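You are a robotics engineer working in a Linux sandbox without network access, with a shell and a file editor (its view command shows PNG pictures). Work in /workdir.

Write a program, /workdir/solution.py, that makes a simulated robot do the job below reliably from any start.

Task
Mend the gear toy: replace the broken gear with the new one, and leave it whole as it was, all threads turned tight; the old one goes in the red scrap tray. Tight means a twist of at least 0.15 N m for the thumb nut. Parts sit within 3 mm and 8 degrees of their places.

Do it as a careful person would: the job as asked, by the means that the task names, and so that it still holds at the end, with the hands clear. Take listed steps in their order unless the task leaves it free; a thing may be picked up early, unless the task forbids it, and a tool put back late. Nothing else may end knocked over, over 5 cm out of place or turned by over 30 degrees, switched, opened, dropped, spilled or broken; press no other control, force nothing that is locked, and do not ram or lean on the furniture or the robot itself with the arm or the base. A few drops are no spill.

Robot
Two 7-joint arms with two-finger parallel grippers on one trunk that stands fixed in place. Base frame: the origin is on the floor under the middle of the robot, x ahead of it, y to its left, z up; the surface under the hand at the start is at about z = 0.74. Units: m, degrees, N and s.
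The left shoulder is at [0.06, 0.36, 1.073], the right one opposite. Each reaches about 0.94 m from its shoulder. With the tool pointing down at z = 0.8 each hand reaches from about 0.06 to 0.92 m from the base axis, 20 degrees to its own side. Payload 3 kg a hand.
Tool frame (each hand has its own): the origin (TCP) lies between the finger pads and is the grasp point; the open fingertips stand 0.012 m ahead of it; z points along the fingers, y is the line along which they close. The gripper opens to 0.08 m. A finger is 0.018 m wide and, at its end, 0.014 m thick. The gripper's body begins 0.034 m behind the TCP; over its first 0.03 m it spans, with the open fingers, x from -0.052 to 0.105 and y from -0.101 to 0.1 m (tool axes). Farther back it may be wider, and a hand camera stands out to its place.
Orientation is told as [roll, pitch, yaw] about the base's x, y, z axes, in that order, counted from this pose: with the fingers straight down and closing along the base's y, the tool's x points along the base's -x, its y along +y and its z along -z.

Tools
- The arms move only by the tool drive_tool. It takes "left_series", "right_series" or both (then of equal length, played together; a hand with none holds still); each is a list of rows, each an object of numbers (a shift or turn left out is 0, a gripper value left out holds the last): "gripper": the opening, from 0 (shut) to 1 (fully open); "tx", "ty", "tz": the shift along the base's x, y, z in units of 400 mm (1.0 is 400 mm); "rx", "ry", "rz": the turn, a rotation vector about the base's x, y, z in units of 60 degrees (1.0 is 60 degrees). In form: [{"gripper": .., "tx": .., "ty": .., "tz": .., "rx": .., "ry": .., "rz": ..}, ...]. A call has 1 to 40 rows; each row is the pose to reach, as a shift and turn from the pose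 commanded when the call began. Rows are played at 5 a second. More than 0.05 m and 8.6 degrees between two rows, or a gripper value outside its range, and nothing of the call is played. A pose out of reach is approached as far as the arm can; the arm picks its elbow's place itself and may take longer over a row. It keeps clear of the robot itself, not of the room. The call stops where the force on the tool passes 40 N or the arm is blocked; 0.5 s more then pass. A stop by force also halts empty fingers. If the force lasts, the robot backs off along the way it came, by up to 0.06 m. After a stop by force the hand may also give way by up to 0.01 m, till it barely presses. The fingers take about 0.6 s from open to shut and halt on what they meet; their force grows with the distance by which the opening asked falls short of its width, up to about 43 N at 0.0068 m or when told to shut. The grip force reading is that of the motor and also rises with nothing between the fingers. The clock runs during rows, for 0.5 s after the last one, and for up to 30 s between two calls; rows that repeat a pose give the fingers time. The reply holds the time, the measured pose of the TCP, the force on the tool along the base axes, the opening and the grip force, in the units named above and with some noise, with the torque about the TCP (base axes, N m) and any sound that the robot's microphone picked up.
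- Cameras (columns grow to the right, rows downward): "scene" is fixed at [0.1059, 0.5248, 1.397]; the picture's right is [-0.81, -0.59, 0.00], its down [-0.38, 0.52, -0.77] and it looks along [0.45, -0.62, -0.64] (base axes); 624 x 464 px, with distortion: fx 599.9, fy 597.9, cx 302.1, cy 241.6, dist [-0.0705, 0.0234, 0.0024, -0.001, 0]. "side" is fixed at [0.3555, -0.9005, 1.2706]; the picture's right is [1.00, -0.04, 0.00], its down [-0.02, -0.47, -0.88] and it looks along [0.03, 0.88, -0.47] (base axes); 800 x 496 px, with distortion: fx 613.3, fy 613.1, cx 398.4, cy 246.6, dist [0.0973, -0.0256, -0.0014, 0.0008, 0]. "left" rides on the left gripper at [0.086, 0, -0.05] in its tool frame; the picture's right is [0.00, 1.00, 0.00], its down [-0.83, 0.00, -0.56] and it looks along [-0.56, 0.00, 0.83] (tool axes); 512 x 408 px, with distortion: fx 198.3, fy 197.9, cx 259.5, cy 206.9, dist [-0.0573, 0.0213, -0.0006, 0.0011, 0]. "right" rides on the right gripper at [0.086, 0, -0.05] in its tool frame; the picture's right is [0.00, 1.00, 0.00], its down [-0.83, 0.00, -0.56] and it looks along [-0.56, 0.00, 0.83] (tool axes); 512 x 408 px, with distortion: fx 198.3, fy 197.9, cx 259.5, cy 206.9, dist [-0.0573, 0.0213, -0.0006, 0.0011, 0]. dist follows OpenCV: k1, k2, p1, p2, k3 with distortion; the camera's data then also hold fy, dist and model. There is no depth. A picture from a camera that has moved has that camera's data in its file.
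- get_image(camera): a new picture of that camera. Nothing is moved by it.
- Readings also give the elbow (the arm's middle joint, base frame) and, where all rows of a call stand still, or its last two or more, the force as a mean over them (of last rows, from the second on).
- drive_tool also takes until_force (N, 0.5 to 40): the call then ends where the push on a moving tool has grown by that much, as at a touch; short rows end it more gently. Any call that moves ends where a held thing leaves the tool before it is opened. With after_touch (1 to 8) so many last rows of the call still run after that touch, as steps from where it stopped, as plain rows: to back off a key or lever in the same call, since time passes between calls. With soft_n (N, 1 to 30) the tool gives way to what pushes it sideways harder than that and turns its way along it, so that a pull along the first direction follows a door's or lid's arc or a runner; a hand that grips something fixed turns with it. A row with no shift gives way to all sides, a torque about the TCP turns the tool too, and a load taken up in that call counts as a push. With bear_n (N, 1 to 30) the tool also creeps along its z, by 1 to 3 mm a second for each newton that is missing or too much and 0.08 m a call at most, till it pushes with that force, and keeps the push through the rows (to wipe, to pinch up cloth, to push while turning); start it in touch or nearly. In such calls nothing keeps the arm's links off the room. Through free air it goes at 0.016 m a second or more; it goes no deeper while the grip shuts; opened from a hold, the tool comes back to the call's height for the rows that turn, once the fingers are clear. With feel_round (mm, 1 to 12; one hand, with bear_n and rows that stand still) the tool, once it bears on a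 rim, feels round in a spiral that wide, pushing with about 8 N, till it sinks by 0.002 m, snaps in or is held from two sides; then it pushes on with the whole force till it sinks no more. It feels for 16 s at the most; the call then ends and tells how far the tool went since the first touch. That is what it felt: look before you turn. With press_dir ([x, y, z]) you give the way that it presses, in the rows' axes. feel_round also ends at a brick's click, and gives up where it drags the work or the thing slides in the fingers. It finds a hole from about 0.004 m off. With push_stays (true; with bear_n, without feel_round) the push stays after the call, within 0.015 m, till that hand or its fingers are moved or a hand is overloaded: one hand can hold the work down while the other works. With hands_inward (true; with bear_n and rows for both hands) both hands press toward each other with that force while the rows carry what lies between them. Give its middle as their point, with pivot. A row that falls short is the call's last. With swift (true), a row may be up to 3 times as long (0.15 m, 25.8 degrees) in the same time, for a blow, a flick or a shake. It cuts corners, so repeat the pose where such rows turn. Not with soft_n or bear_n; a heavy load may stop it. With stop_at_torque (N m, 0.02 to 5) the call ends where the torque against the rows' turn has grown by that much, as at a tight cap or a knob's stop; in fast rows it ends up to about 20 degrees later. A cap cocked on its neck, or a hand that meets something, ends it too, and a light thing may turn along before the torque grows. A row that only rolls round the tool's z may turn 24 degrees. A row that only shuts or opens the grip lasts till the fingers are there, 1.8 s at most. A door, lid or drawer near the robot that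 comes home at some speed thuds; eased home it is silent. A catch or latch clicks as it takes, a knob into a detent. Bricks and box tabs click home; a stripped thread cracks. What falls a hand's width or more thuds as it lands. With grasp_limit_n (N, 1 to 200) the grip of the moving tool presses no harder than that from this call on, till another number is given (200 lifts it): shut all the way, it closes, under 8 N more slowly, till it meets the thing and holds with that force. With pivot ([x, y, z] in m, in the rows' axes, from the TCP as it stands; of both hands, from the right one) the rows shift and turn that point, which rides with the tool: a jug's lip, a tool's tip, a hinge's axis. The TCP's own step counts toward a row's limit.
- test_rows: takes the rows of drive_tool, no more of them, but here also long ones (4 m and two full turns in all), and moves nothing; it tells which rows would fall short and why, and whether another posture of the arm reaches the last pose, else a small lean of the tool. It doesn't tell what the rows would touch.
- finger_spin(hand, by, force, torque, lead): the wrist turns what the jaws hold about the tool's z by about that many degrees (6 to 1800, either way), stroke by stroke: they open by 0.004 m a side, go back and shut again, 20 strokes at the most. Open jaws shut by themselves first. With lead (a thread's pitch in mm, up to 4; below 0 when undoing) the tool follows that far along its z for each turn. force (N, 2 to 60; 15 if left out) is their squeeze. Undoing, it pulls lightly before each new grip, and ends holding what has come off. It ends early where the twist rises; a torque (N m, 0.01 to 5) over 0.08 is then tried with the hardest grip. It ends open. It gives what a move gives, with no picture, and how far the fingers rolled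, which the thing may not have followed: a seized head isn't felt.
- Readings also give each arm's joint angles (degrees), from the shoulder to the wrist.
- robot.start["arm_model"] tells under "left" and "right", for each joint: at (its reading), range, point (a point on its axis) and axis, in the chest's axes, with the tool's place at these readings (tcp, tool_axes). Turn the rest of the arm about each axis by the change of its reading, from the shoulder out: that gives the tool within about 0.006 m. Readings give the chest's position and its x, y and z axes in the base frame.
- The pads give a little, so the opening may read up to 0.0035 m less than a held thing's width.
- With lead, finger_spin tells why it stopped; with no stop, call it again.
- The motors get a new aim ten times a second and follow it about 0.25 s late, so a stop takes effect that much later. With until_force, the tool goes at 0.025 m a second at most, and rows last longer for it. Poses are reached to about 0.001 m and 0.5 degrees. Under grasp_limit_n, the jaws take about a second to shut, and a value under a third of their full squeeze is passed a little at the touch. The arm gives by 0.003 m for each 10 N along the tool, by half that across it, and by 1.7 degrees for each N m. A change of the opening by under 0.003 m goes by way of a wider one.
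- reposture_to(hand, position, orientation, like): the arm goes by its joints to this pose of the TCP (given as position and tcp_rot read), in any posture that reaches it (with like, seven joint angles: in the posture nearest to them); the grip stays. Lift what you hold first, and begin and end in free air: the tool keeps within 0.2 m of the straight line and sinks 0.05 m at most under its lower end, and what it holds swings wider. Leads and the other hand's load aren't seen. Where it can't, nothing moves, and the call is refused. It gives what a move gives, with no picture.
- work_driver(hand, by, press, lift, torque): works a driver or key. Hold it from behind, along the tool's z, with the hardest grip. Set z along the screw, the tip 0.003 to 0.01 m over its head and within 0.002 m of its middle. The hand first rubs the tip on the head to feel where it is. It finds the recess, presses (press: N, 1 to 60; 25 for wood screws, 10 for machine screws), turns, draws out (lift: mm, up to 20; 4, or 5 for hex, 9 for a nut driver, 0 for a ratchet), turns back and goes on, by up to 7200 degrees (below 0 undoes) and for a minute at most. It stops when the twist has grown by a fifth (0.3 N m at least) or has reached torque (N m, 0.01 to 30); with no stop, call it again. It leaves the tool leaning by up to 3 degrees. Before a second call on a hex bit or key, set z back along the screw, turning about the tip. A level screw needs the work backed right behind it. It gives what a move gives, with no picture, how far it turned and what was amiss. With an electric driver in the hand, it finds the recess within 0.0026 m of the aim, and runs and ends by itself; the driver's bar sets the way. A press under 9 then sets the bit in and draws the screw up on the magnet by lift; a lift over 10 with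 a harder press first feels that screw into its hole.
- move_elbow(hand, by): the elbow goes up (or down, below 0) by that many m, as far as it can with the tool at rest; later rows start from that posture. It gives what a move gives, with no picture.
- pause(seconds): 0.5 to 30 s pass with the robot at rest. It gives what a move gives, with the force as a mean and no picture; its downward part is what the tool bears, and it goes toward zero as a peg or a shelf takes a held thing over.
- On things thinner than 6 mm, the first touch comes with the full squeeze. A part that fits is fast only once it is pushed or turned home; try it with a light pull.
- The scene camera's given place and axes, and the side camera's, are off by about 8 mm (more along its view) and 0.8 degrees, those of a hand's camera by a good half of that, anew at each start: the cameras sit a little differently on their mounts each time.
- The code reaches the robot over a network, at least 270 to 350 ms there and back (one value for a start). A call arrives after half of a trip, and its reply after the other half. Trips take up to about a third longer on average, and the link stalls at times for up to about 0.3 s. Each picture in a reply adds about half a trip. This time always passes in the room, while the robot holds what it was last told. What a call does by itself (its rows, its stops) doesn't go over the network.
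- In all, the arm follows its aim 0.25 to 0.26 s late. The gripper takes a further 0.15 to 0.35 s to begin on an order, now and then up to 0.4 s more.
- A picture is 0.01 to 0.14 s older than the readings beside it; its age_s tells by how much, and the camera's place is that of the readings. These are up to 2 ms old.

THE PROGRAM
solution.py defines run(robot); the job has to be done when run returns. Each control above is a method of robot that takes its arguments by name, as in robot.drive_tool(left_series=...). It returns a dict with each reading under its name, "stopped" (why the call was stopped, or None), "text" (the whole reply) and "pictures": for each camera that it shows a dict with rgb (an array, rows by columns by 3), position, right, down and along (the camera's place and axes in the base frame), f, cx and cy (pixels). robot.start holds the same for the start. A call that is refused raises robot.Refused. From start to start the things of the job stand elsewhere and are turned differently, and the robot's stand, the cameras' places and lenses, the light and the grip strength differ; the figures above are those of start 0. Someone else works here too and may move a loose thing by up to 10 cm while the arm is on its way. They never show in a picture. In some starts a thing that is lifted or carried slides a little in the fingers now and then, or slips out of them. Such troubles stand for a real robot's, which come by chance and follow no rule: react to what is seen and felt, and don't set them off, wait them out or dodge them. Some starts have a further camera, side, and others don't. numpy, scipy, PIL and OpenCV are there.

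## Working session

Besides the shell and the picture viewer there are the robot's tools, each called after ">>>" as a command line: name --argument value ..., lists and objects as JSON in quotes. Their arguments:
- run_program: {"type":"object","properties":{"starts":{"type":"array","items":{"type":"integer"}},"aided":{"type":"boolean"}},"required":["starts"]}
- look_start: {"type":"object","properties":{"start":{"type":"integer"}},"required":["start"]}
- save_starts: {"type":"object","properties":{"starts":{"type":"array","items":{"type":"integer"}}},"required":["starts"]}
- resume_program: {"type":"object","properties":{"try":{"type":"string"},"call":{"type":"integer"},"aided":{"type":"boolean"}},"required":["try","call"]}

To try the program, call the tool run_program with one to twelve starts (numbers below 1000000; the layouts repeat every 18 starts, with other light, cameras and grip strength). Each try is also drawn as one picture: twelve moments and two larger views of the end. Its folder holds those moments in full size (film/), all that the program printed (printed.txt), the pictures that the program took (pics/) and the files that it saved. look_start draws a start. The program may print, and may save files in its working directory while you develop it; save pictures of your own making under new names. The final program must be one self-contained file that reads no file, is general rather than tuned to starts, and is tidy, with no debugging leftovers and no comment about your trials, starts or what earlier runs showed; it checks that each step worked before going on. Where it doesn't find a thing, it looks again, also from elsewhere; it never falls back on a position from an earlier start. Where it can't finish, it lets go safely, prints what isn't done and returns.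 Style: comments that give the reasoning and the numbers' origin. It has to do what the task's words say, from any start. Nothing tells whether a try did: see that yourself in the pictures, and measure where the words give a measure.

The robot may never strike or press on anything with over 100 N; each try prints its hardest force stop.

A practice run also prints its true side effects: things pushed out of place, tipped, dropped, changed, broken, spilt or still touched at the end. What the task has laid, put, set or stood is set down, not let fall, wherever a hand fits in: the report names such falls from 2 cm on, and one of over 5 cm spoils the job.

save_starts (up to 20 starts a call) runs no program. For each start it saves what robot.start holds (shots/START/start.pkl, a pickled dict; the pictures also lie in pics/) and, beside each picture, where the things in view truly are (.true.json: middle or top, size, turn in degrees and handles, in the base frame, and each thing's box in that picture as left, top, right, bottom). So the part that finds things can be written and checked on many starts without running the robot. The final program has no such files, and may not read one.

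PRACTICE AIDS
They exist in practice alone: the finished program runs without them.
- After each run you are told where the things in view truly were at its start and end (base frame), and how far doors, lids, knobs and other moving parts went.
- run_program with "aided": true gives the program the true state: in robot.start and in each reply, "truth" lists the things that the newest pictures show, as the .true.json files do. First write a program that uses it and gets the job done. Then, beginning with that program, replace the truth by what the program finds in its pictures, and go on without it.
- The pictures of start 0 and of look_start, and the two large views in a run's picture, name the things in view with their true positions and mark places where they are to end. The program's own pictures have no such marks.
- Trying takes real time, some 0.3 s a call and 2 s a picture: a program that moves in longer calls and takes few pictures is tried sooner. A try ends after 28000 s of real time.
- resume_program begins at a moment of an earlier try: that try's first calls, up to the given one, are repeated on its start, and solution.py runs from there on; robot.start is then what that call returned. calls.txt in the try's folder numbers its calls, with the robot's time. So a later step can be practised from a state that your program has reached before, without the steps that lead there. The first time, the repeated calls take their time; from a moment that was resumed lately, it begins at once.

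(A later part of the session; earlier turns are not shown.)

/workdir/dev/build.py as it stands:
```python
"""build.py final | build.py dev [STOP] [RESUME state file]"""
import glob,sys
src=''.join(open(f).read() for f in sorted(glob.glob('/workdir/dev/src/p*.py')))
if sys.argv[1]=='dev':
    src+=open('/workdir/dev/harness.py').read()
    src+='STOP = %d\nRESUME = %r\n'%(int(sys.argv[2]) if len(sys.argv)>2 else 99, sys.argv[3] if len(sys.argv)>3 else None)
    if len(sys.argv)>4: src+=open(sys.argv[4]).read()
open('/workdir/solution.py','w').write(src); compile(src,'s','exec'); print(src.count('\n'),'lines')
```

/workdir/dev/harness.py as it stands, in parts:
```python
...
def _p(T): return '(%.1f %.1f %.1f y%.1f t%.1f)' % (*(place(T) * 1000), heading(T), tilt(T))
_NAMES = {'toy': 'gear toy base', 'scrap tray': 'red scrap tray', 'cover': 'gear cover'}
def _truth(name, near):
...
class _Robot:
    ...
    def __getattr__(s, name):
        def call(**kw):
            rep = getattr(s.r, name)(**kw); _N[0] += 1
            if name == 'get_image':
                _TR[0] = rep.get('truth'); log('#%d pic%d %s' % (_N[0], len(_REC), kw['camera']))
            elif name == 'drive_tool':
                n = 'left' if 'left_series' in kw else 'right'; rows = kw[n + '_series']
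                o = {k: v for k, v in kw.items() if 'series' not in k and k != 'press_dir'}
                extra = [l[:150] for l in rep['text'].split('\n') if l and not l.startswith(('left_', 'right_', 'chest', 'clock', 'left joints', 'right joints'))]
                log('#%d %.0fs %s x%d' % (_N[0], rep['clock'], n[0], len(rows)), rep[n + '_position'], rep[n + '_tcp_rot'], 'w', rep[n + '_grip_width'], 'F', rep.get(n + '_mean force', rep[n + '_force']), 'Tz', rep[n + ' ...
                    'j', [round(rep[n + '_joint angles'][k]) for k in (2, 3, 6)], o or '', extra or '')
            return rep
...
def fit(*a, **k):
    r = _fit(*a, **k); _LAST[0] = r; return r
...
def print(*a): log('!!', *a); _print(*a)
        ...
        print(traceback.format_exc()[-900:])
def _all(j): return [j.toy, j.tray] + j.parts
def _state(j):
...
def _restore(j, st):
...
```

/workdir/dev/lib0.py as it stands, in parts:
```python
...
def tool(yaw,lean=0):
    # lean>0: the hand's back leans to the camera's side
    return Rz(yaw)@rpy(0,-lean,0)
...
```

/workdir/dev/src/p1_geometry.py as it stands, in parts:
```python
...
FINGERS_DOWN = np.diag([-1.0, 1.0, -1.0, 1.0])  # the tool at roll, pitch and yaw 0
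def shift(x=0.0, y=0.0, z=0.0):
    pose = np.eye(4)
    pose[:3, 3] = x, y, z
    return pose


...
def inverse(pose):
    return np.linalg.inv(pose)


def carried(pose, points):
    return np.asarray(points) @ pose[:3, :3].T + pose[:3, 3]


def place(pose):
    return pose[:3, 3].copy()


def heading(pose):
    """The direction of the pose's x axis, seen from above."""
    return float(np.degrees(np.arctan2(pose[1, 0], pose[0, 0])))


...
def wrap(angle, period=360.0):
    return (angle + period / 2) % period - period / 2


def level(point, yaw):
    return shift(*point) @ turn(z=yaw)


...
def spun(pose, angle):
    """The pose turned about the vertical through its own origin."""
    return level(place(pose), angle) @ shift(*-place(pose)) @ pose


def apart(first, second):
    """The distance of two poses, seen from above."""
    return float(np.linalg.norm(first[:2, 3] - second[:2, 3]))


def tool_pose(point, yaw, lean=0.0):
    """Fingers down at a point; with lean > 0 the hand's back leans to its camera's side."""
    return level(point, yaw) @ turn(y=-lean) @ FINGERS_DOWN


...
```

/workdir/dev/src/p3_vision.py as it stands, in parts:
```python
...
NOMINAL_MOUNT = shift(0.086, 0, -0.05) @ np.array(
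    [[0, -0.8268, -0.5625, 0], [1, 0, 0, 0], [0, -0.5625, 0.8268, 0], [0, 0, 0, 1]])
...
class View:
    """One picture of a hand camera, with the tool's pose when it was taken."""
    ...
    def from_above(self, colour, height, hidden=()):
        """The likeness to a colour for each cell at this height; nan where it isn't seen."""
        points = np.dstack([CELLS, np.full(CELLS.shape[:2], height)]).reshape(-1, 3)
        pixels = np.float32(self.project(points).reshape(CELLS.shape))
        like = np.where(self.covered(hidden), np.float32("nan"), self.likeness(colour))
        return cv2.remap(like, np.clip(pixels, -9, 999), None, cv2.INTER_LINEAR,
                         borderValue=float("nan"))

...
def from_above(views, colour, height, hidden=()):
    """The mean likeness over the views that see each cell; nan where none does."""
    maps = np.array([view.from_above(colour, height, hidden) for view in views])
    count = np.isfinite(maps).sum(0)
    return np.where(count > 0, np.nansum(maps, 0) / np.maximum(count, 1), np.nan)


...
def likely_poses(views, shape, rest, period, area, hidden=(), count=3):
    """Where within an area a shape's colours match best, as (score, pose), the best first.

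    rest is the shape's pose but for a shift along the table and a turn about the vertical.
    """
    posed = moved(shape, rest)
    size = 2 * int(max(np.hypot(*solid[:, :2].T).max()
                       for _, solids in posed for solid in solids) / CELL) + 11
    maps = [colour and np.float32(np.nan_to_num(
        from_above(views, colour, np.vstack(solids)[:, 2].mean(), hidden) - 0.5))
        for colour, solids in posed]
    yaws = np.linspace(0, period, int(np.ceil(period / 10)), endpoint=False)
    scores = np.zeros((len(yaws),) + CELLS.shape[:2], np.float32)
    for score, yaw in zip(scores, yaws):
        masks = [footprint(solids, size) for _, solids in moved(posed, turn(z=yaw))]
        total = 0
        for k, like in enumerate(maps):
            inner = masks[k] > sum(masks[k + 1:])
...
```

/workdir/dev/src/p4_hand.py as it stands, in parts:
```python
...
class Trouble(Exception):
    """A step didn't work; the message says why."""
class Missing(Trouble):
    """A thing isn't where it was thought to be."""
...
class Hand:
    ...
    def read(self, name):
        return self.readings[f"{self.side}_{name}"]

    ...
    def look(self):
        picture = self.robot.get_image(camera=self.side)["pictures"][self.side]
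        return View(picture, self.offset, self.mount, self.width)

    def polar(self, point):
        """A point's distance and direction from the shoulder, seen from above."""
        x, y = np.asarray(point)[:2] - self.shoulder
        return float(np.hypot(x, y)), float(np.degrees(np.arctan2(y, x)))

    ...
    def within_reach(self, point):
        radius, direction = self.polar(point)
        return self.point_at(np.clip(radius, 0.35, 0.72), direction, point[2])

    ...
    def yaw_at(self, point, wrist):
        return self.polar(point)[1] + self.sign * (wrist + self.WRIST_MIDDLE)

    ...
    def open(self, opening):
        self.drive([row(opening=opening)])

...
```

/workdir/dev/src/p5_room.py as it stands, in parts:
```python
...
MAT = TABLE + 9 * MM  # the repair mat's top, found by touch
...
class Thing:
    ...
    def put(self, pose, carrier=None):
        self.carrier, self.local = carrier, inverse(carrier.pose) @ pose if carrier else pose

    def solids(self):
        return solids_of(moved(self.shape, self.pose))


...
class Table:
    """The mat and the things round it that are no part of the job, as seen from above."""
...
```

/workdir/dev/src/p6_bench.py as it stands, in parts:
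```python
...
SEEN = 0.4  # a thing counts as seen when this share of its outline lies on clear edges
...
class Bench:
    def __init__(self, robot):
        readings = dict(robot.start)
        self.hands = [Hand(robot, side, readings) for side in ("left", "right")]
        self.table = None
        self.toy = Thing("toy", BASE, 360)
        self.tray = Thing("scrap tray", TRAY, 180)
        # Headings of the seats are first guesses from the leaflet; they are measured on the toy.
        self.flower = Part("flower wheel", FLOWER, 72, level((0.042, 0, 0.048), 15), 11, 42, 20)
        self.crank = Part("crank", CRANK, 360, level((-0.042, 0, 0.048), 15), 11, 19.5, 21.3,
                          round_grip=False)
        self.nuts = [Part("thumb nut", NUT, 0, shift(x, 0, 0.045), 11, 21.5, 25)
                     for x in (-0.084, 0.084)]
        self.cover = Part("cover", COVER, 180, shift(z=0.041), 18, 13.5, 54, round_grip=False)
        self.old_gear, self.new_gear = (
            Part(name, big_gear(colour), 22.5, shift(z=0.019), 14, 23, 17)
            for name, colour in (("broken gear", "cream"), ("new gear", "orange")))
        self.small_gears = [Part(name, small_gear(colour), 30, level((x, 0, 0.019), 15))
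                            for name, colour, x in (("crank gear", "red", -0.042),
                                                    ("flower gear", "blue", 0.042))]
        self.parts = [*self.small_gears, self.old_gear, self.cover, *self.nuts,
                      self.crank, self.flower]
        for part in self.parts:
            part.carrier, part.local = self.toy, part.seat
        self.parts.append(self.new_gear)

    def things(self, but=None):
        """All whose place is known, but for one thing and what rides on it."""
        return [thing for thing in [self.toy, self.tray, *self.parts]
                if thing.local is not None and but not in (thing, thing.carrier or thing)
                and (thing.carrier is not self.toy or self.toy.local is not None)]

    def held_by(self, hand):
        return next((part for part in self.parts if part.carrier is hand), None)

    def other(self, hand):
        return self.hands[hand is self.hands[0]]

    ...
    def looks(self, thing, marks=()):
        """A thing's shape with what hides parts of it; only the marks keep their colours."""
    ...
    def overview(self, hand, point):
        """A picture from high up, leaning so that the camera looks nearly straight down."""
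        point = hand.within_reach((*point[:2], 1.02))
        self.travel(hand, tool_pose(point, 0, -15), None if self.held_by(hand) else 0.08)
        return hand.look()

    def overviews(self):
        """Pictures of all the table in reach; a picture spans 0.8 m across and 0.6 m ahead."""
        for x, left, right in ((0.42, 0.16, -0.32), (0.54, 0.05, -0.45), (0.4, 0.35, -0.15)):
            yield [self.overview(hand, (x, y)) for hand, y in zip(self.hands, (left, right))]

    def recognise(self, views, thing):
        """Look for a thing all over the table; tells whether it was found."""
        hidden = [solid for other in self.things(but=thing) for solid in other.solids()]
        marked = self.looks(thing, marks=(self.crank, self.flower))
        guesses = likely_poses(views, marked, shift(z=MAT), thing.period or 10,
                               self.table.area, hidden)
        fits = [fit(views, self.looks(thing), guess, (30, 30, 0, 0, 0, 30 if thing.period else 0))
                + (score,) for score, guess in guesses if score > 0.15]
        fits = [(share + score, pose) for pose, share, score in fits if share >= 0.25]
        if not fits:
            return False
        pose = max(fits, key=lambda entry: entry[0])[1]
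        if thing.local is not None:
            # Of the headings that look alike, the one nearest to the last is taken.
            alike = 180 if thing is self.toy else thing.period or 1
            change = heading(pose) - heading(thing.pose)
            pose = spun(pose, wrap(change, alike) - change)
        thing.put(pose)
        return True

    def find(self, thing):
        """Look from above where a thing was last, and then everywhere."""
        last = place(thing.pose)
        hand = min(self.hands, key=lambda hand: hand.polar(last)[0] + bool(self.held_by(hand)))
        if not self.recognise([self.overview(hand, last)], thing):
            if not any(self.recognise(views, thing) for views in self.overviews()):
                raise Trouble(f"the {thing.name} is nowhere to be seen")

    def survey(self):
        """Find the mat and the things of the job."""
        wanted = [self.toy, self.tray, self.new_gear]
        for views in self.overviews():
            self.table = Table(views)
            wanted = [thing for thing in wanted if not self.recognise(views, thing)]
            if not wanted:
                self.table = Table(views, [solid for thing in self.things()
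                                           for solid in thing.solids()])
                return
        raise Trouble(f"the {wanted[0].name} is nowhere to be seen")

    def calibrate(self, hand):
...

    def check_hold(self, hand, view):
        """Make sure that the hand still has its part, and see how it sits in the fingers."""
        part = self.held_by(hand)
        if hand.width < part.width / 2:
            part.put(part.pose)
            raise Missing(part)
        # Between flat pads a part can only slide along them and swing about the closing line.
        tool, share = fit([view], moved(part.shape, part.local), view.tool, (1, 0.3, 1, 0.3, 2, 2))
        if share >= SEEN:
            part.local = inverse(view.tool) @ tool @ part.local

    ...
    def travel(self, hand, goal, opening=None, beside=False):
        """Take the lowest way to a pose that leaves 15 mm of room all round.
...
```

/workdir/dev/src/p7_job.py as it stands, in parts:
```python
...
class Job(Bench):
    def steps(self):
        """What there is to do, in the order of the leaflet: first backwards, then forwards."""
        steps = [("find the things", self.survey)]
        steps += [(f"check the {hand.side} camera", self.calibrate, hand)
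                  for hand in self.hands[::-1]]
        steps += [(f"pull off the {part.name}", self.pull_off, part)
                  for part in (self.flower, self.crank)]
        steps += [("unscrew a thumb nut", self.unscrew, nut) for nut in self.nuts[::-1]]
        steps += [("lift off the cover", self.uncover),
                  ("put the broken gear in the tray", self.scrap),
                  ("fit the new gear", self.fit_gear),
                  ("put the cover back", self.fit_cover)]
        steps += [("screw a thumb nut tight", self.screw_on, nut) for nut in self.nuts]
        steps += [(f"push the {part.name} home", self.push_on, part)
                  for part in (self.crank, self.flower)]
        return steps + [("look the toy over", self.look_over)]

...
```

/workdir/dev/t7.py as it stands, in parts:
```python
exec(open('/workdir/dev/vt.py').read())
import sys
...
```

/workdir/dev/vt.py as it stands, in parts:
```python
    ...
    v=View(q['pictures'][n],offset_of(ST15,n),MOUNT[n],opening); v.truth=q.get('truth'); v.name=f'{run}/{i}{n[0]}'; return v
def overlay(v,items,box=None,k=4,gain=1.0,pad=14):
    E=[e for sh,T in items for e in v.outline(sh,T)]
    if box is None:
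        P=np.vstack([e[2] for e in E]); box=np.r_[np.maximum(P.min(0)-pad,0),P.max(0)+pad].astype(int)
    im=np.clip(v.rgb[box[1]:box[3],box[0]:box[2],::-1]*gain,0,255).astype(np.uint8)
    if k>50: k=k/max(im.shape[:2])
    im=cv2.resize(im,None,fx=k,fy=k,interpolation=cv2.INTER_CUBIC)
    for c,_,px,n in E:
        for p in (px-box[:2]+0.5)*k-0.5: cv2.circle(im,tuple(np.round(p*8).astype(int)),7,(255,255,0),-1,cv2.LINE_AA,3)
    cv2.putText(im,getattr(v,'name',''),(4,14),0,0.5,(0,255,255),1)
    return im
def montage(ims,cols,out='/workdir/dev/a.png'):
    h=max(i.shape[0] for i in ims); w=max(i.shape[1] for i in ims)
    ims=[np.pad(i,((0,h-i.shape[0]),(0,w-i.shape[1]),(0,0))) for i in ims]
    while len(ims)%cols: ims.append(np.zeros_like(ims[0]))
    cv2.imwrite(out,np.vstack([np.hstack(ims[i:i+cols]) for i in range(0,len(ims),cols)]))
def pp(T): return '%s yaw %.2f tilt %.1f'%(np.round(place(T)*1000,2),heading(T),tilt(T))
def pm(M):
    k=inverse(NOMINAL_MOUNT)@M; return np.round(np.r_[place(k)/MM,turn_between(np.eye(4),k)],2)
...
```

```bash
cd /workdir; cat > dev/vv.py <<'EOF'
# load all sources and the views of a run
import glob,pickle,json,os,time
for _f in sorted(glob.glob('/workdir/dev/src/p*.py')): exec(open(_f).read())
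_vt=open('/workdir/dev/vt.py').read()
exec(_vt[_vt.index('def overlay'):])
def recs(run,start):
    out=[]
    with open(f'/workdir/runs/{run:03d}_start{start}/views.pkl','rb') as f:
        while True:
            try: out.append(pickle.load(f))
            except EOFError: return out
def views(run,start,which=None):
    out=[]
    for i,r in enumerate(recs(run,start)):
        if which is not None and i not in which: out.append(None); continue
        v=View(dict(r['pic'],rgb=cv2.imdecode(r['jpg'],1)),r['offset'],r['mount'],r['opening'])
        v.truth=r['truth']; v.belief=r['belief']; v.side=r['side']; v.name=f"{run}/{start}/{i}{r['side'][0]}"; out.append(v)
    return out
def bgr(v,gain=1): 
    im=np.clip(v.rgb[...,::-1]*gain,0,255).astype(np.uint8).copy(); cv2.putText(im,v.name,(4,14),0,0.5,(0,255,255),1); return im
class Dummy:
    def __init__(s,run,start): s.start=pickle.load(open(f'/workdir/runs/{run:03d}_start{start}/start.pkl','rb'))
def job_at(run,start,step=None):
    j=Job(Dummy(run,start))
    if step is not None:
        h=open('/workdir/dev/harness.py').read(); exec(h[h.index('def _all(j)'):],globals())
        _restore(j,pickle.load(open(f'/workdir/runs/{run:03d}_start{start}/state{step:02d}.pkl','rb'))[1])
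    return j
def believe(j,v):
    """set the job's things as they were believed when the view was taken"""
    pool=[j.toy,j.tray]+j.parts; used=[]
    for h in j.hands:
        if h.side==v.side:
            j.hands[0].readings[h.side+'_position']=place(v.tool); j.hands[0].readings[h.side+'_tcp_rot']=Rotation.from_matrix((v.tool@FINGERS_DOWN)[:3,:3]).as_euler('xyz',degrees=True)
    for (n,i),(T,c) in v.belief.items():
        t=next(t for t in pool if t.name==n and t not in used); used.append(t)
        t.put(T,{'toy':j.toy,'scrap tray':j.tray,'left':j.hands[0],'right':j.hands[1],None:None}[c])
    return j
def true(v,name): return [t for t in v.truth if t['name']==name]
def true_toy(v):
    a,b=[np.array(t['centre']) for t in true(v,'thumb nut')]; t=true(v,'gear toy base')[0]
    y=np.degrees(np.arctan2(*(b-a)[1::-1])); y=t['yaw']+wrap(y-t['yaw'],180)
    c=(a+b+np.array(t['centre']))/3
    return level((c[0],c[1],MAT),(y+t['yaw'])/2)
EOF
cat > dev/t1.py <<'EOF'
exec(open('/workdir/dev/vv.py').read())
V=views(34,11,range(4)); j=job_at(34,11)
j.table=Table(V[:2]); 
for t in (j.toy,j.tray): j.recognise(V[:2],t)
th=j.new_gear
hidden=[s for o in j.things(but=th) for s in o.solids()]
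g=likely_poses(V[:2],th.shape,shift(z=MAT),22.5,j.table.area,hidden)
for sc,p in g: 
    r=fit(V[:2],th.shape,p); print(round(sc,2),pp(p),pp(r[0]),r[1],[ (pp(q[0]),round(q[1],2)) for q in [fit([v],th.shape,p) for v in V[:2]]])
m=np.dstack([j.table.mat*120,j.table.free*120,j.table.area*120]).astype(np.uint8)[::-1,::-1]
montage([bgr(V[0]),bgr(V[1]),m],3)
for s in (15,0,1):
    V=views(34,s); j=job_at(34,s,1)
    for side in ('right','left'):
        W=[v for v in V if v.side==side]; T=true_toy(W[-3])
        for name,S in (('3',W[-3:]),('4',W[-3:]+W[:1])):
            for v in S: v.mount=NOMINAL_MOUNT
            p,sh=fit(S,j.looks(j.toy),j.toy.pose,reaches=(14,10,6,4,3,2,2),calibrate=True)
            print(s,side,name,pp(inverse(T)@p),pm(S[0].mount),round(sh,2))
EOF
python3 dev/t1.py
```

```text
0.3 [410. -70. 749.] yaw 15.00 tilt 0.0 [409.96 -73.23 749.  ] yaw 22.91 tilt 0.0 0.20101825279059454 [('[404.86 -59.73 749.  ] yaw 30.14 tilt 0.0', 0.14), ('[410.79 -73.25 749.  ] yaw 24.43 tilt 0.0', 0.37)]
0.22 [ 392.5 -160.   749. ] yaw 0.00 tilt 0.0 [ 392.5 -160.   749. ] yaw 0.00 tilt 0.0 0.0 [('[ 392.5 -160.   749. ] yaw 0.00 tilt 0.0', 0.0), ('[ 392.5 -160.   749. ] yaw 0.00 tilt 0.0', 0.0)]
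0.22 [ 417.5 -340.   749. ] yaw 0.00 tilt 0.0 [ 417.5 -340.   749. ] yaw 0.00 tilt 0.0 0.0 [('[ 417.5 -340.   749. ] yaw 0.00 tilt 0.0', 0.0), ('[ 417.5 -340.   749. ] yaw 0.00 tilt 0.0', 0.0)]
15 right 3 [0.44 0.02 0.  ] yaw 1.15 tilt 0.0 [-1.39  1.4  -3.93 -0.68  0.86 -0.88] 0.9
15 right 4 [ 0.53 -0.01  0.  ] yaw 0.55 tilt 0.0 [-0.85 -0.52 -4.4  -1.1   0.6  -0.31] 0.88
15 left 3 [0.38 0.17 0.  ] yaw 0.85 tilt 0.0 [-1.49 -4.34  1.62 -0.45  0.51 -0.79] 0.87
15 left 4 [0.38 0.23 0.  ] yaw 0.16 tilt 0.0 [-1.81 -5.15  1.81 -0.5   0.42 -0.03] 0.81
0 right 3 [ 0.   -0.11  0.  ] yaw 0.15 tilt 0.0 [-4.81 -1.56 -3.73 -0.46 -0.2  -0.69] 0.79
0 right 4 [-0.06 -0.19  0.  ] yaw -0.07 tilt 0.0 [-4.99 -2.4  -3.89 -0.67 -0.2  -0.45] 0.81
0 left 3 [-0.42 -0.17  0.  ] yaw 0.79 tilt 0.0 [ 3.39  1.55 -2.39 -0.59  0.23 -1.34] 0.87
0 left 4 [0.47 0.05 0.  ] yaw -0.08 tilt 0.0 [ 1.33  0.24 -2.74 -0.73  0.52 -0.2 ] 0.56
1 right 3 [ 0.37  0.51 -0.  ] yaw 1.08 tilt 0.0 [-3.14  1.59 -3.95 -0.5   0.26 -0.9 ] 0.94
1 right 4 [ 0.32  0.36 -0.  ] yaw 0.27 tilt 0.0 [-0.87 -0.57 -4.37 -0.97 -0.4  -0.34] 0.87
1 left 3 [ 0.11 -0.32 -0.  ] yaw 0.57 tilt 0.0 [ 1.24 -1.73 -4.78  0.36  0.17 -0.36] 0.91
1 left 4 [ 0.11 -0.36 -0.  ] yaw 0.03 tilt 0.0 [ 3.02 -1.71 -4.87  0.43 -0.28  0.01] 0.9
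```

View /workdir/dev/a.png

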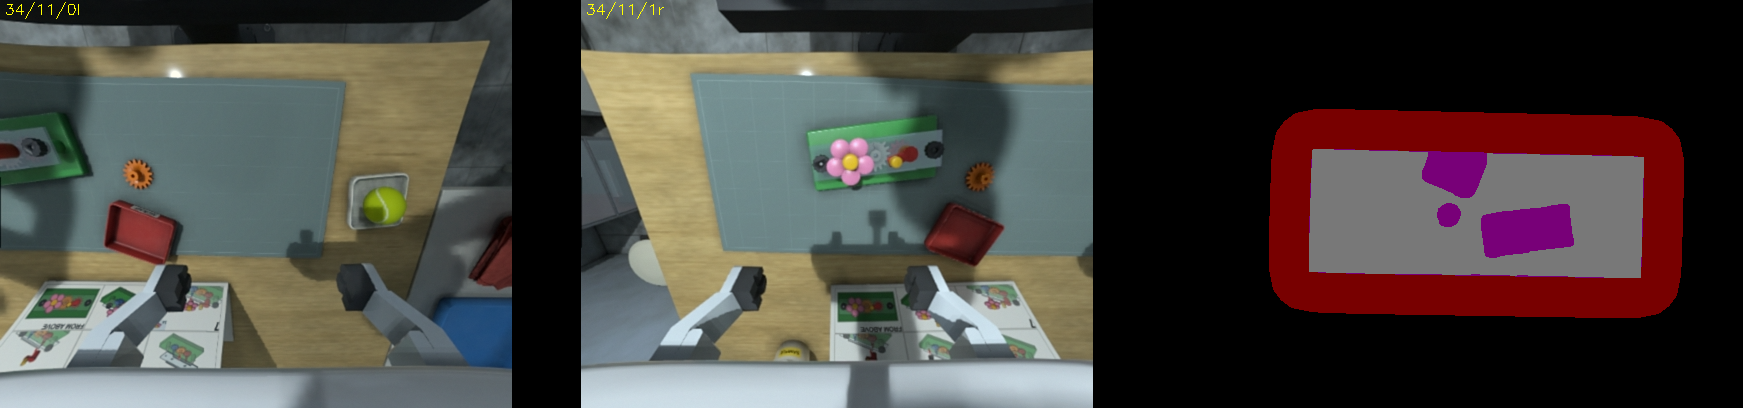

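```bash
cd /workdir; python3 - <<'EOF'
import re
p='dev/src/p6_bench.py'; s=open(p).read()
old=s[s.index("    def recognise(self, views, thing):"):s.index("    def check_hold(self")]
new='''    def recognise(self, views, thing):
        """Look for a thing all over the table; tells whether it was found."""
        hidden = [solid for other in self.things(but=thing) for solid in other.solids()]
        marked = self.looks(thing, marks=(self.crank, self.flower))
        spread = (30, 30, 0, 0, 0, 30 if thing.period else 0)
        fits = [(score, *fit([view], self.looks(thing), guess, spread))
                for score, guess in likely_poses(views, marked, shift(z=MAT), thing.period or 10,
                                                 self.table.area, hidden) if score > 0.15
                for view in views]
        fits = [(score + share, pose) for score, pose, share in fits if score + share > 0.5]
        if not fits:
            return False
        pose = max(fits, key=lambda entry: entry[0])[1]
        if thing.local is not None:
            # Of the headings that look alike, the one nearest to the last is taken.
            alike = 180 if thing is self.toy else thing.period or 1
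            change = heading(pose) - heading(thing.pose)
            pose = spun(pose, wrap(change, alike) - change)
        thing.put(pose)
        return True

    def find(self, thing):
        """Look from above where a thing was last, and then everywhere."""
        if thing.local is not None:
            last = place(thing.pose)
            hand = min(self.hands, key=lambda hand: hand.polar(last)[0] + bool(self.held_by(hand)))
            if self.recognise([self.overview(hand, last)], thing):
                return
        if not any(self.recognise(views, thing) for views in self.overviews()):
            raise Trouble(f"the {thing.name} is nowhere to be seen")

    def survey(self):
        """Find the mat and the toy, set the cameras right on it, and find the other things."""
        for views in self.overviews():
            self.table = Table(views)
            if self.recognise(views, self.toy):
                break
        else:
            raise Trouble("the toy is nowhere to be seen")
        for hand, view in reversed(list(zip(self.hands, views))):
            self.calibrate(hand, view)
        for thing in (self.tray, self.new_gear):
            if not self.recognise(views, thing):
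                self.find(thing)
        self.table = Table(views, [solid for thing in self.things() for solid in thing.solids()])

    def calibrate(self, hand, overview):
        """Find how the hand's camera sits, from pictures of the toy at three turns of the wrist.

        The overview's other place tells a turn of the camera from one of the toy.
        """
        views = []
        for wrist, along, height in ((0, 0, 0.19), (-115, -0.04, 0.15), (115, 0.04, 0.14)):
            point = hand.within_reach(carried(self.toy.pose, (along, 0, height)))
            self.travel(hand, tool_pose(point, hand.yaw_at(point, wrist)), 0.08)
            views.append(hand.look())
        shape = self.looks(self.toy)
        pose, _ = fit(views, shape, self.toy.pose, reaches=(14, 10, 6, 4, 3, 2), calibrate=True)
        if min(fit([view], shape, pose, (0.1, 0.1, 0, 0, 0, 0), (2,))[1] for view in views) < SEEN:
            raise Missing(self.toy)
        overview.mount = views[0].mount
        earlier, share = fit([overview], shape, pose)
        if share >= SEEN and apart(earlier, pose) < 0.008:
            pose, _ = fit(views + [overview], shape, pose, reaches=(5, 4, 3, 2, 2), calibrate=True)
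        hand.mount = views[0].mount
        self.toy.put(pose)

'''
s=s.replace(old,new); open(p,'w').write(s)
p='dev/src/p3_vision.py'; s=open(p).read()
s=s.replace("from_above(views, colour, np.vstack(solids)[:, 2].mean(), hidden) - 0.5))","from_above(views, colour, np.vstack(solids)[:, 2].mean(), hidden), nan=0.1))")
open(p,'w').write(s)
p='dev/src/p7_job.py'; s=open(p).read()
s=s.replace('''        steps += [(f"check the {hand.side} camera", self.calibrate, hand)
                  for hand in self.hands[::-1]]
''','')
open(p,'w').write(s)
EOF
python3 dev/build.py dev
```

```text
1559 lines
```

>>> run_program --starts '[15,1,11,4]' --aided true

```text
start 15: the simulator could not run this start; take another

start 1: the program ran to its end; ended at 173 s after 80 calls; force stops 0; side effects: sp flower is still touched; picture: runs/035_start1/film.png
truly, at the start (base frame, m): gear toy base middle [0.578, -0.124, 0.777], turned -123.0 degrees; crank gear middle [0.601, -0.089, 0.788], turned -108.0 degrees; flower gear middle [0.556, -0.159, 0.788], turned -108.0 degrees; new gear middle [0.673, -0.373, 0.759], turned -139.0 degrees; gear cover middle [0.578, -0.124, 0.795], turned -123.0 degrees; thumb nut middle [0.624, -0.053, 0.801], turned -123.0 degrees; thumb nut middle [0.533, -0.194, 0.801], turned -123.0 degrees; crank middle [0.598, -0.099, 0.819], turned -108.0 degrees; flower wheel middle [0.555, -0.161, 0.816], turned -108.0 degrees; broken gear middle [0.581, -0.125, 0.778], turned -123.0 degrees; scrap top [0.695, 0.162, 0.753], turned -89.0 degrees; red scrap tray middle [0.695, 0.162, 0.761], turned -89.0 degrees; repair board middle [0.618, -0.109, 0.744], turned -89.0 degrees
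truly, at the end (base frame, m): gear toy base middle [0.579, -0.124, 0.777], turned -123.0 degrees; crank gear middle [0.602, -0.089, 0.788], turned -108.0 degrees; flower gear middle [0.556, -0.159, 0.788], turned -108.0 degrees; new gear middle [0.673, -0.373, 0.759], turned -139.0 degrees; gear cover middle [0.579, -0.124, 0.795], turned -123.0 degrees; thumb nut middle [0.625, -0.054, 0.801], turned -123.0 degrees; thumb nut middle [0.533, -0.194, 0.801], turned -123.0 degrees; crank middle [0.599, -0.099, 0.819], turned -108.0 degrees; flower wheel middle [0.347, -0.034, 0.783], turned -108.0 degrees; broken gear middle [0.582, -0.126, 0.778], turned -123.0 degrees; scrap top [0.696, 0.162, 0.753], turned -89.0 degrees; tennis ball middle [0.676, 0.406, 0.777], turned 58.0 degrees; white odds dish middle [0.676, 0.406, 0.751], turned -121.0 degrees; repair board middle [0.618, -0.109, 0.744], turned -89.0 degrees; red scrap tray middle [0.696, 0.162, 0.761], turned -89.0 degrees
Trying again: the flower wheel found no footing.
Trying again: the flower wheel found no footing.
Trying again: the flower wheel found no footing.
Trying again: the flower wheel found no footing.
Trying again: the flower wheel found no footing.
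GAVE UP at 1 pull off the flower wheel the flower wheel found no footing
^^^^^^^^^^^^^^^^^^^^^
  File "solution.py", line 1096, in park
    self.set_down(hand, part, pose)
    ~~~~~~~~~~~~~^^^^^^^^^^^^^^^^^^
  File "solution.py", line 1080, in set_down
    raise Trouble(f"the {part.name} found no footing")
<run_path>.Trouble: the flower wheel found no footing

During handling of the above exception, another exception occurred:

Traceback (most recent call last):
  File "solution.py", line 1541, in run
    print('GAVE UP at', index, name, e); job.let_go(); return
                                         ~~~~~~~~~~^^
  File "solution.py", line 1155, in let_go
    self.park(part)
    ~~~~~~~~~^^^^^^
  File "solution.py", line 1096, in park
    self.set_down(hand, part, pose)
    ~~~~~~~~~~~~~^^^^^^^^^^^^^^^^^^
  File "solution.py", line 1080, in set_down
    raise Trouble(f"the {part.name} found no footing")
<run_path>.Trouble: the flower wheel found no footing

start 11: the simulator could not run this start; take another

start 4: the simulator could not run this start; take another
```

```bash
cd /workdir; ls -la runs/035_start*/ | head -60; for s in 15 11 4; do echo "--- $s"; tail -3 runs/035_start$s/log.txt | cut -c1-220; done; free -m; df -h /workdir | tail -1
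```

```text
runs/035_start1/:
total 10436
drwxr-xr-x  4 agent agent    4096 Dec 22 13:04 .
drwxr-xr-x 45 agent agent    4096 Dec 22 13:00 ..
-rw-r--r--  1 agent agent    1688 Jan  1  1970 calls.txt
drwxr-xr-x  2 agent agent    4096 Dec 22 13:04 film
-rw-r--r--  1 agent agent 1353015 Jan  1  1970 film.png
-rw-r--r--  1 agent agent   11539 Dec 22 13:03 log.txt
drwxr-xr-x  2 agent agent    4096 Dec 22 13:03 pics
-rw-r--r--  1 agent agent    1219 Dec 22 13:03 printed.txt
-rw-r--r--  1 agent agent   75285 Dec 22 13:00 solution.py
-rw-r--r--  1 agent agent 3319447 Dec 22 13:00 start.pkl
-rw-r--r--  1 agent agent    5983 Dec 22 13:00 state00.pkl
-rw-r--r--  1 agent agent 1491614 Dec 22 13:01 state01.pkl
-rw-r--r--  1 agent agent 4389058 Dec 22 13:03 views.pkl

runs/035_start11/:
total 16980
drwxr-xr-x  4 agent agent     4096 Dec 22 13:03 .
drwxr-xr-x 45 agent agent     4096 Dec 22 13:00 ..
drwxr-xr-x  2 agent agent     4096 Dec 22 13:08 .link
-rw-r--r--  1 agent agent    12666 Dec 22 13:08 log.txt
drwxr-xr-x  2 agent agent     4096 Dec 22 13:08 pics
-rw-r--r--  1 agent agent      219 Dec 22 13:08 printed.txt
-rw-r--r--  1 agent agent    75285 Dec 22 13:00 solution.py
-rw-r--r--  1 agent agent  3319585 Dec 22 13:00 start.pkl
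-rw-r--r--  1 agent agent     6121 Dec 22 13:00 state00.pkl
-rw-r--r--  1 agent agent  1440205 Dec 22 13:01 state01.pkl
-rw-r--r--  1 agent agent  1627100 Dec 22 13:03 state02.pkl
-rw-r--r--  1 agent agent 10869321 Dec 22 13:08 views.pkl

runs/035_start15/:
total 14976
drwxr-xr-x  4 agent agent    4096 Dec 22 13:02 .
drwxr-xr-x 45 agent agent    4096 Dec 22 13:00 ..
drwxr-xr-x  2 agent agent    4096 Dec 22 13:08 .link
-rw-r--r--  1 agent agent   11582 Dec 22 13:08 log.txt
drwxr-xr-x  2 agent agent    4096 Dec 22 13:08 pics
-rw-r--r--  1 agent agent     177 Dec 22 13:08 printed.txt
-rw-r--r--  1 agent agent   75285 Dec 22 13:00 solution.py
-rw-r--r--  1 agent agent 3319842 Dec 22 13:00 start.pkl
-rw-r--r--  1 agent agent    6378 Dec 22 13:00 state00.pkl
-rw-r--r--  1 agent agent 1371804 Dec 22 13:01 state01.pkl
-rw-r--r--  1 agent agent 1558569 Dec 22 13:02 state02.pkl
-rw-r--r--  1 agent agent 8959892 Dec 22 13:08 views.pkl

runs/035_start4/:
total 15236
drwxr-xr-x  4 agent agent    4096 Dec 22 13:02 .
drwxr-xr-x 45 agent agent    4096 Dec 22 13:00 ..
drwxr-xr-x  2 agent agent    4096 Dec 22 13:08 .link
-rw-r--r--  1 agent agent   12229 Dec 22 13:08 log.txt
drwxr-xr-x  2 agent agent    4096 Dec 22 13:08 pics
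-rw-r--r--  1 agent agent     177 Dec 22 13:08 printed.txt
-rw-r--r--  1 agent agent   75285 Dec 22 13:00 solution.py
-rw-r--r--  1 agent agent 3319835 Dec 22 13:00 start.pkl
-rw-r--r--  1 agent agent    6371 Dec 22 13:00 state00.pkl
-rw-r--r--  1 agent agent 1329365 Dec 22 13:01 state01.pkl
-rw-r--r--  1 agent agent 1516119 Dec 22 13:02 state02.pkl
-rw-r--r--  1 agent agent 9306985 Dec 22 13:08 views.pkl
--- 15
#106 pic34 right
   recognise toy False 
!! Trying again: the toy is nowhere to be seen.
--- 11
#118 362s r x11 [0.3923, -0.252, 1.0207] [0.1, 15.1, 0.0] w 0.0242 F [0.8, -0.4, -3.8] Tz 0.02 j [24, 148, 6]  
#119 pic41 right
   recognise toy False 
--- 4
#111 342s r x10 [0.474, -0.2838, 1.0195] [0.1, 0.4, -27.8] w 0.0248 F [0.0, -0.6, -5.8] Tz 0.02 j [-46, 145, 55]  
#112 350s l x15 [0.4182, 0.159, 1.0193] [0.1, 15.1, 0.3] w 0.0799 F [-0.4, -0.8, -0.1] Tz 0.0 j [72, 134, -11]  
#113 pic36 left
               total        used        free      shared  buff/cache   available
Mem:            3984         225        3849          13          67        3759
Swap:              0           0           0
/dev/vda        252G  1.8G   80G   3% /
```

```bash
cd /workdir; sed -n 20,66p runs/035_start1/log.txt | cut -c1-260
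```

```text
#17 pic6 left
#18 44s l x7 [0.5793, -0.1253, 0.8994] [0.0, -0.2, -65.0] w 0.0801 F [0.2, -0.9, -0.4] Tz 0.02 j [8, 87, -18]  
#19 47s l x8 [0.5557, -0.1578, 0.8895] [-0.2, 0.2, 23.6] w 0.0801 F [-0.4, 0.0, 0.3] Tz 0.0 j [-7, 85, 66]  
#20 pic7 left
   mount [ 2.91 -2.17 -4.99  0.36 -0.25  0.08] (578.0 -123.5 749.0 y-122.9 t0.0) TRUE [0.578, -0.124] y-123.0 t0 z[0.749, 0.805]
   recognise scrap tray True (702.0 161.5 749.0 y82.3 t0.0)TRUE [0.695, 0.162] y-89.0 t0 z[0.749, 0.773]
   recognise new gear True (679.1 -373.4 749.0 y-1.9 t0.0)TRUE [0.673, -0.373] y-139.0 t0 z[0.749, 0.769]
== 1 pull off the flower wheel call 20 real 39 cpu 9
#21 52s l x12 [0.6027, -0.0889, 0.888] [0.0, 0.1, -122.7] w 0.0801 F [0.1, -0.2, -0.8] Tz 0.06 j [17, 89, -75]  
#22 pic8 left
   measure toy True share 0.78 (579.0 -124.0 749.0 y-122.9 t0.0) change (-0.2 1.2 0.0 y-0.0 t0.0) TRUE [0.578, -0.124] y-123.0 t0 z[0.749, 0.805]
#23 56s l x10 [0.6017, -0.0892, 0.8784] [0.1, -32.2, -122.7] w 0.0 F [0.5, -0.9, 1.0] Tz 0.02 j [34, 91, -99]  
#24 58s l x7 [0.6022, -0.089, 0.8507] [0.1, -32.2, -123.2] w 0.0 F [-0.1, -0.2, -0.2] Tz 0.02 j [33, 90, -100] {'until_force': 6} 
#25 59s l x2 [0.6021, -0.0881, 0.8458] [0.1, -32.2, -123.2] w 0.0 F [-0.5, 0.2, -0.3] Tz 0.0 j [33, 90, -100] {'until_force': 6} 
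#26 60s l x2 [0.6013, -0.0895, 0.8434] [0.1, -31.5, -122.7] w 0.0 F [0.0, -0.9, 0.2] Tz -0.02 j [33, 90, -99] {'until_force': 6} 
#27 62s l x2 [0.6019, -0.0882, 0.842] [-0.3, -31.8, -122.4] w 0.0 F [-0.4, 0.0, 0.0] Tz 0.0 j [33, 90, -100] {'until_force': 6} 
#28 63s l x6 [0.6014, -0.0887, 0.8381] [-0.3, -31.8, -122.5] w 0.0 F [-0.1, -0.1, -0.1] Tz 0.0 j [33, 90, -100] {'until_force': 3} ["stopped in row 5 (left hand): the force on the tool changed by as much as was asked; the commanded pose now lies on the row's l
#29 65s l x5 [0.602, -0.089, 0.838] [-0.2, -31.8, -122.5] w 0.0 F [-2.99, 2.14, 16.5] Tz 0.01 j [33, 90, -100] {'bear_n': 20, 'push_stays': True} 
#30 71s r x25 [0.5555, -0.1589, 0.8839] [0.1, -18.0, 57.0] w 0.0359 F [-0.7, -0.4, -0.6] Tz 0.01 j [-47, 135, -82]  
#31 pic9 right
   measure flower wheel True share 0.81 (553.1 -161.1 797.0 y-107.3 t0.0) change (2.7 -2.4 0.0 y0.6 t0.0) TRUE [0.555, -0.161] y-108.0 t0 z[0.797, 0.835]
#32 74s r x9 [0.5542, -0.1607, 0.8464] [0.1, -18.0, 57.0] w 0.0359 F [0.7, 0.4, -0.9] Tz 0.02 j [-37, 134, -88] {'until_force': 6} 
#33 76s r x2 [0.5528, -0.1617, 0.8427] [0.1, -18.0, 57.0] w 0.0359 F [0.1, 0.6, 0.6] Tz 0.03 j [-36, 134, -89] {'until_force': 6} 
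#34 77s r x2 [0.5528, -0.1607, 0.8387] [-0.6, -18.0, 57.2] w 0.0359 F [0.2, 0.3, 0.4] Tz 0.02 j [-33, 134, -89] {'until_force': 6} 
#35 78s r x2 [0.5536, -0.1613, 0.8391] [0.1, -18.0, 57.0] w 0.0359 F [-0.6, 0.0, -0.1] Tz 0.01 j [-33, 134, -89] {'until_force': 6} 
#36 80s r x2 [0.5532, -0.1613, 0.8392] [0.1, -18.0, 57.0] w 0.0192 F [0.18, -0.1, -0.08] Tz -0.03 j [-33, 134, -89] {'grasp_limit_n': 200} 
#37 82s r x9 [0.553, -0.1617, 0.8744] [0.1, -18.0, 57.0] w 0.0192 F [-0.5, -0.8, -0.4] Tz 0.02 j [-37, 136, -81]  ['heard: pop']
#38 84s l x3 [0.6123, -0.0704, 0.9032] [0.0, -32.0, -122.9] w 0.0 F [0.4, 0.0, -0.6] Tz -0.02 j [35, 90, -99]  
#39 92s l x22 [0.4784, 0.3965, 0.9293] [0.2, -0.2, -79.9] w 0.0 F [0.7, -0.5, 0.5] Tz -0.01 j [38, 152, -93]  
#40 96s r x17 [0.3439, -0.0364, 0.8105] [0.2, -17.9, 57.2] w 0.0192 F [-0.1, 0.4, 0.5] Tz 0.01 j [-14, 145, -92]  
#41 pic10 right
   hold flower wheel share 0.28 in tool [12.9  0.  40.2] was [12.9  0.  40.2] turned [0. 0. 0.] (343.8 -36.3 768.3 y-107.1 t0.1) TRUE [0.345, -0.035] y-108.0 t1 z[0.768, 0.807]
#42 99s r x4 [0.346, -0.0343, 0.7971] [0.2, -18.0, 57.2] w 0.0192 F [0.2, 0.2, -0.4] Tz 0.01 j [-15, 143, -98] {'until_force': 3} 
#43 102s r x12 [0.3469, -0.0336, 0.7763] [0.2, -17.9, 57.2] w 0.0192 F [0.0, -0.7, -0.5] Tz 0.01 j [-17, 140, -105] {'until_force': 2} 
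#44 103s r x3 [0.3467, -0.0336, 0.8073] [0.2, -18.0, 57.2] w 0.0192 F [-0.1, -0.4, -0.2] Tz -0.01 j [-14, 144, -93]  
!! Trying again: the flower wheel found no footing.
#45 105s r x5 [0.346, -0.0337, 0.8789] [0.1, -18.2, 57.2] w 0.0192 F [-0.8, 0.1, 0.0] Tz -0.02 j [-29, 158, -39]  
#46 108s r x7 [0.3454, -0.0345, 0.8096] [0.1, -18.1, 57.2] w 0.0193 F [0.4, 0.2, -0.6] Tz 0.02 j [-18, 145, -93]  
#47 pic11 right
   hold flower wheel share 0.24 in tool [12.9  0.  40.2] was [12.9  0.  40.2] turned [0. 0. 0.] (345.4 -34.3 767.4 y-107.1 t0.1) TRUE [0.347, -0.033] y-108.0 t1 z[0.767, 0.806]
#48 110s r x4 [0.3447, -0.0353, 0.7968] [0.4, -17.8, 57.1] w 0.0191 F [-0.5, 0.2, 0.1] Tz 0.01 j [-18, 143, -97] {'until_force': 3} 
#49 113s r x12 [0.3455, -0.036, 0.7781] [0.4, -17.8, 57.1] w 0.0191 F [0.5, 0.0, -0.5] Tz -0.01 j [-19, 141, -104] {'until_force': 2} 
#50 115s r x3 [0.3447, -0.0355, 0.8067] [0.4, -17.8, 57.1] w 0.0191 F [0.3, -0.1, 0.4] Tz 0.01 j [-17, 145, -93]  
!! Trying again: the flower wheel found no footing.
#51 117s r x5 [0.3446, -0.0371, 0.8787] [0.2, -18.0, 57.1] w 0.0193 F [-0.3, -0.5, 0.4] Tz -0.02 j [-32, 159, -38]  
#52 120s r x7 [0.3456, -0.0351, 0.8111] [0.2, -17.9, 57.1] w 0.0193 F [0.6, 0.3, 0.4] Tz 0.01 j [-18, 145, -91]  
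#53 pic12 right
```

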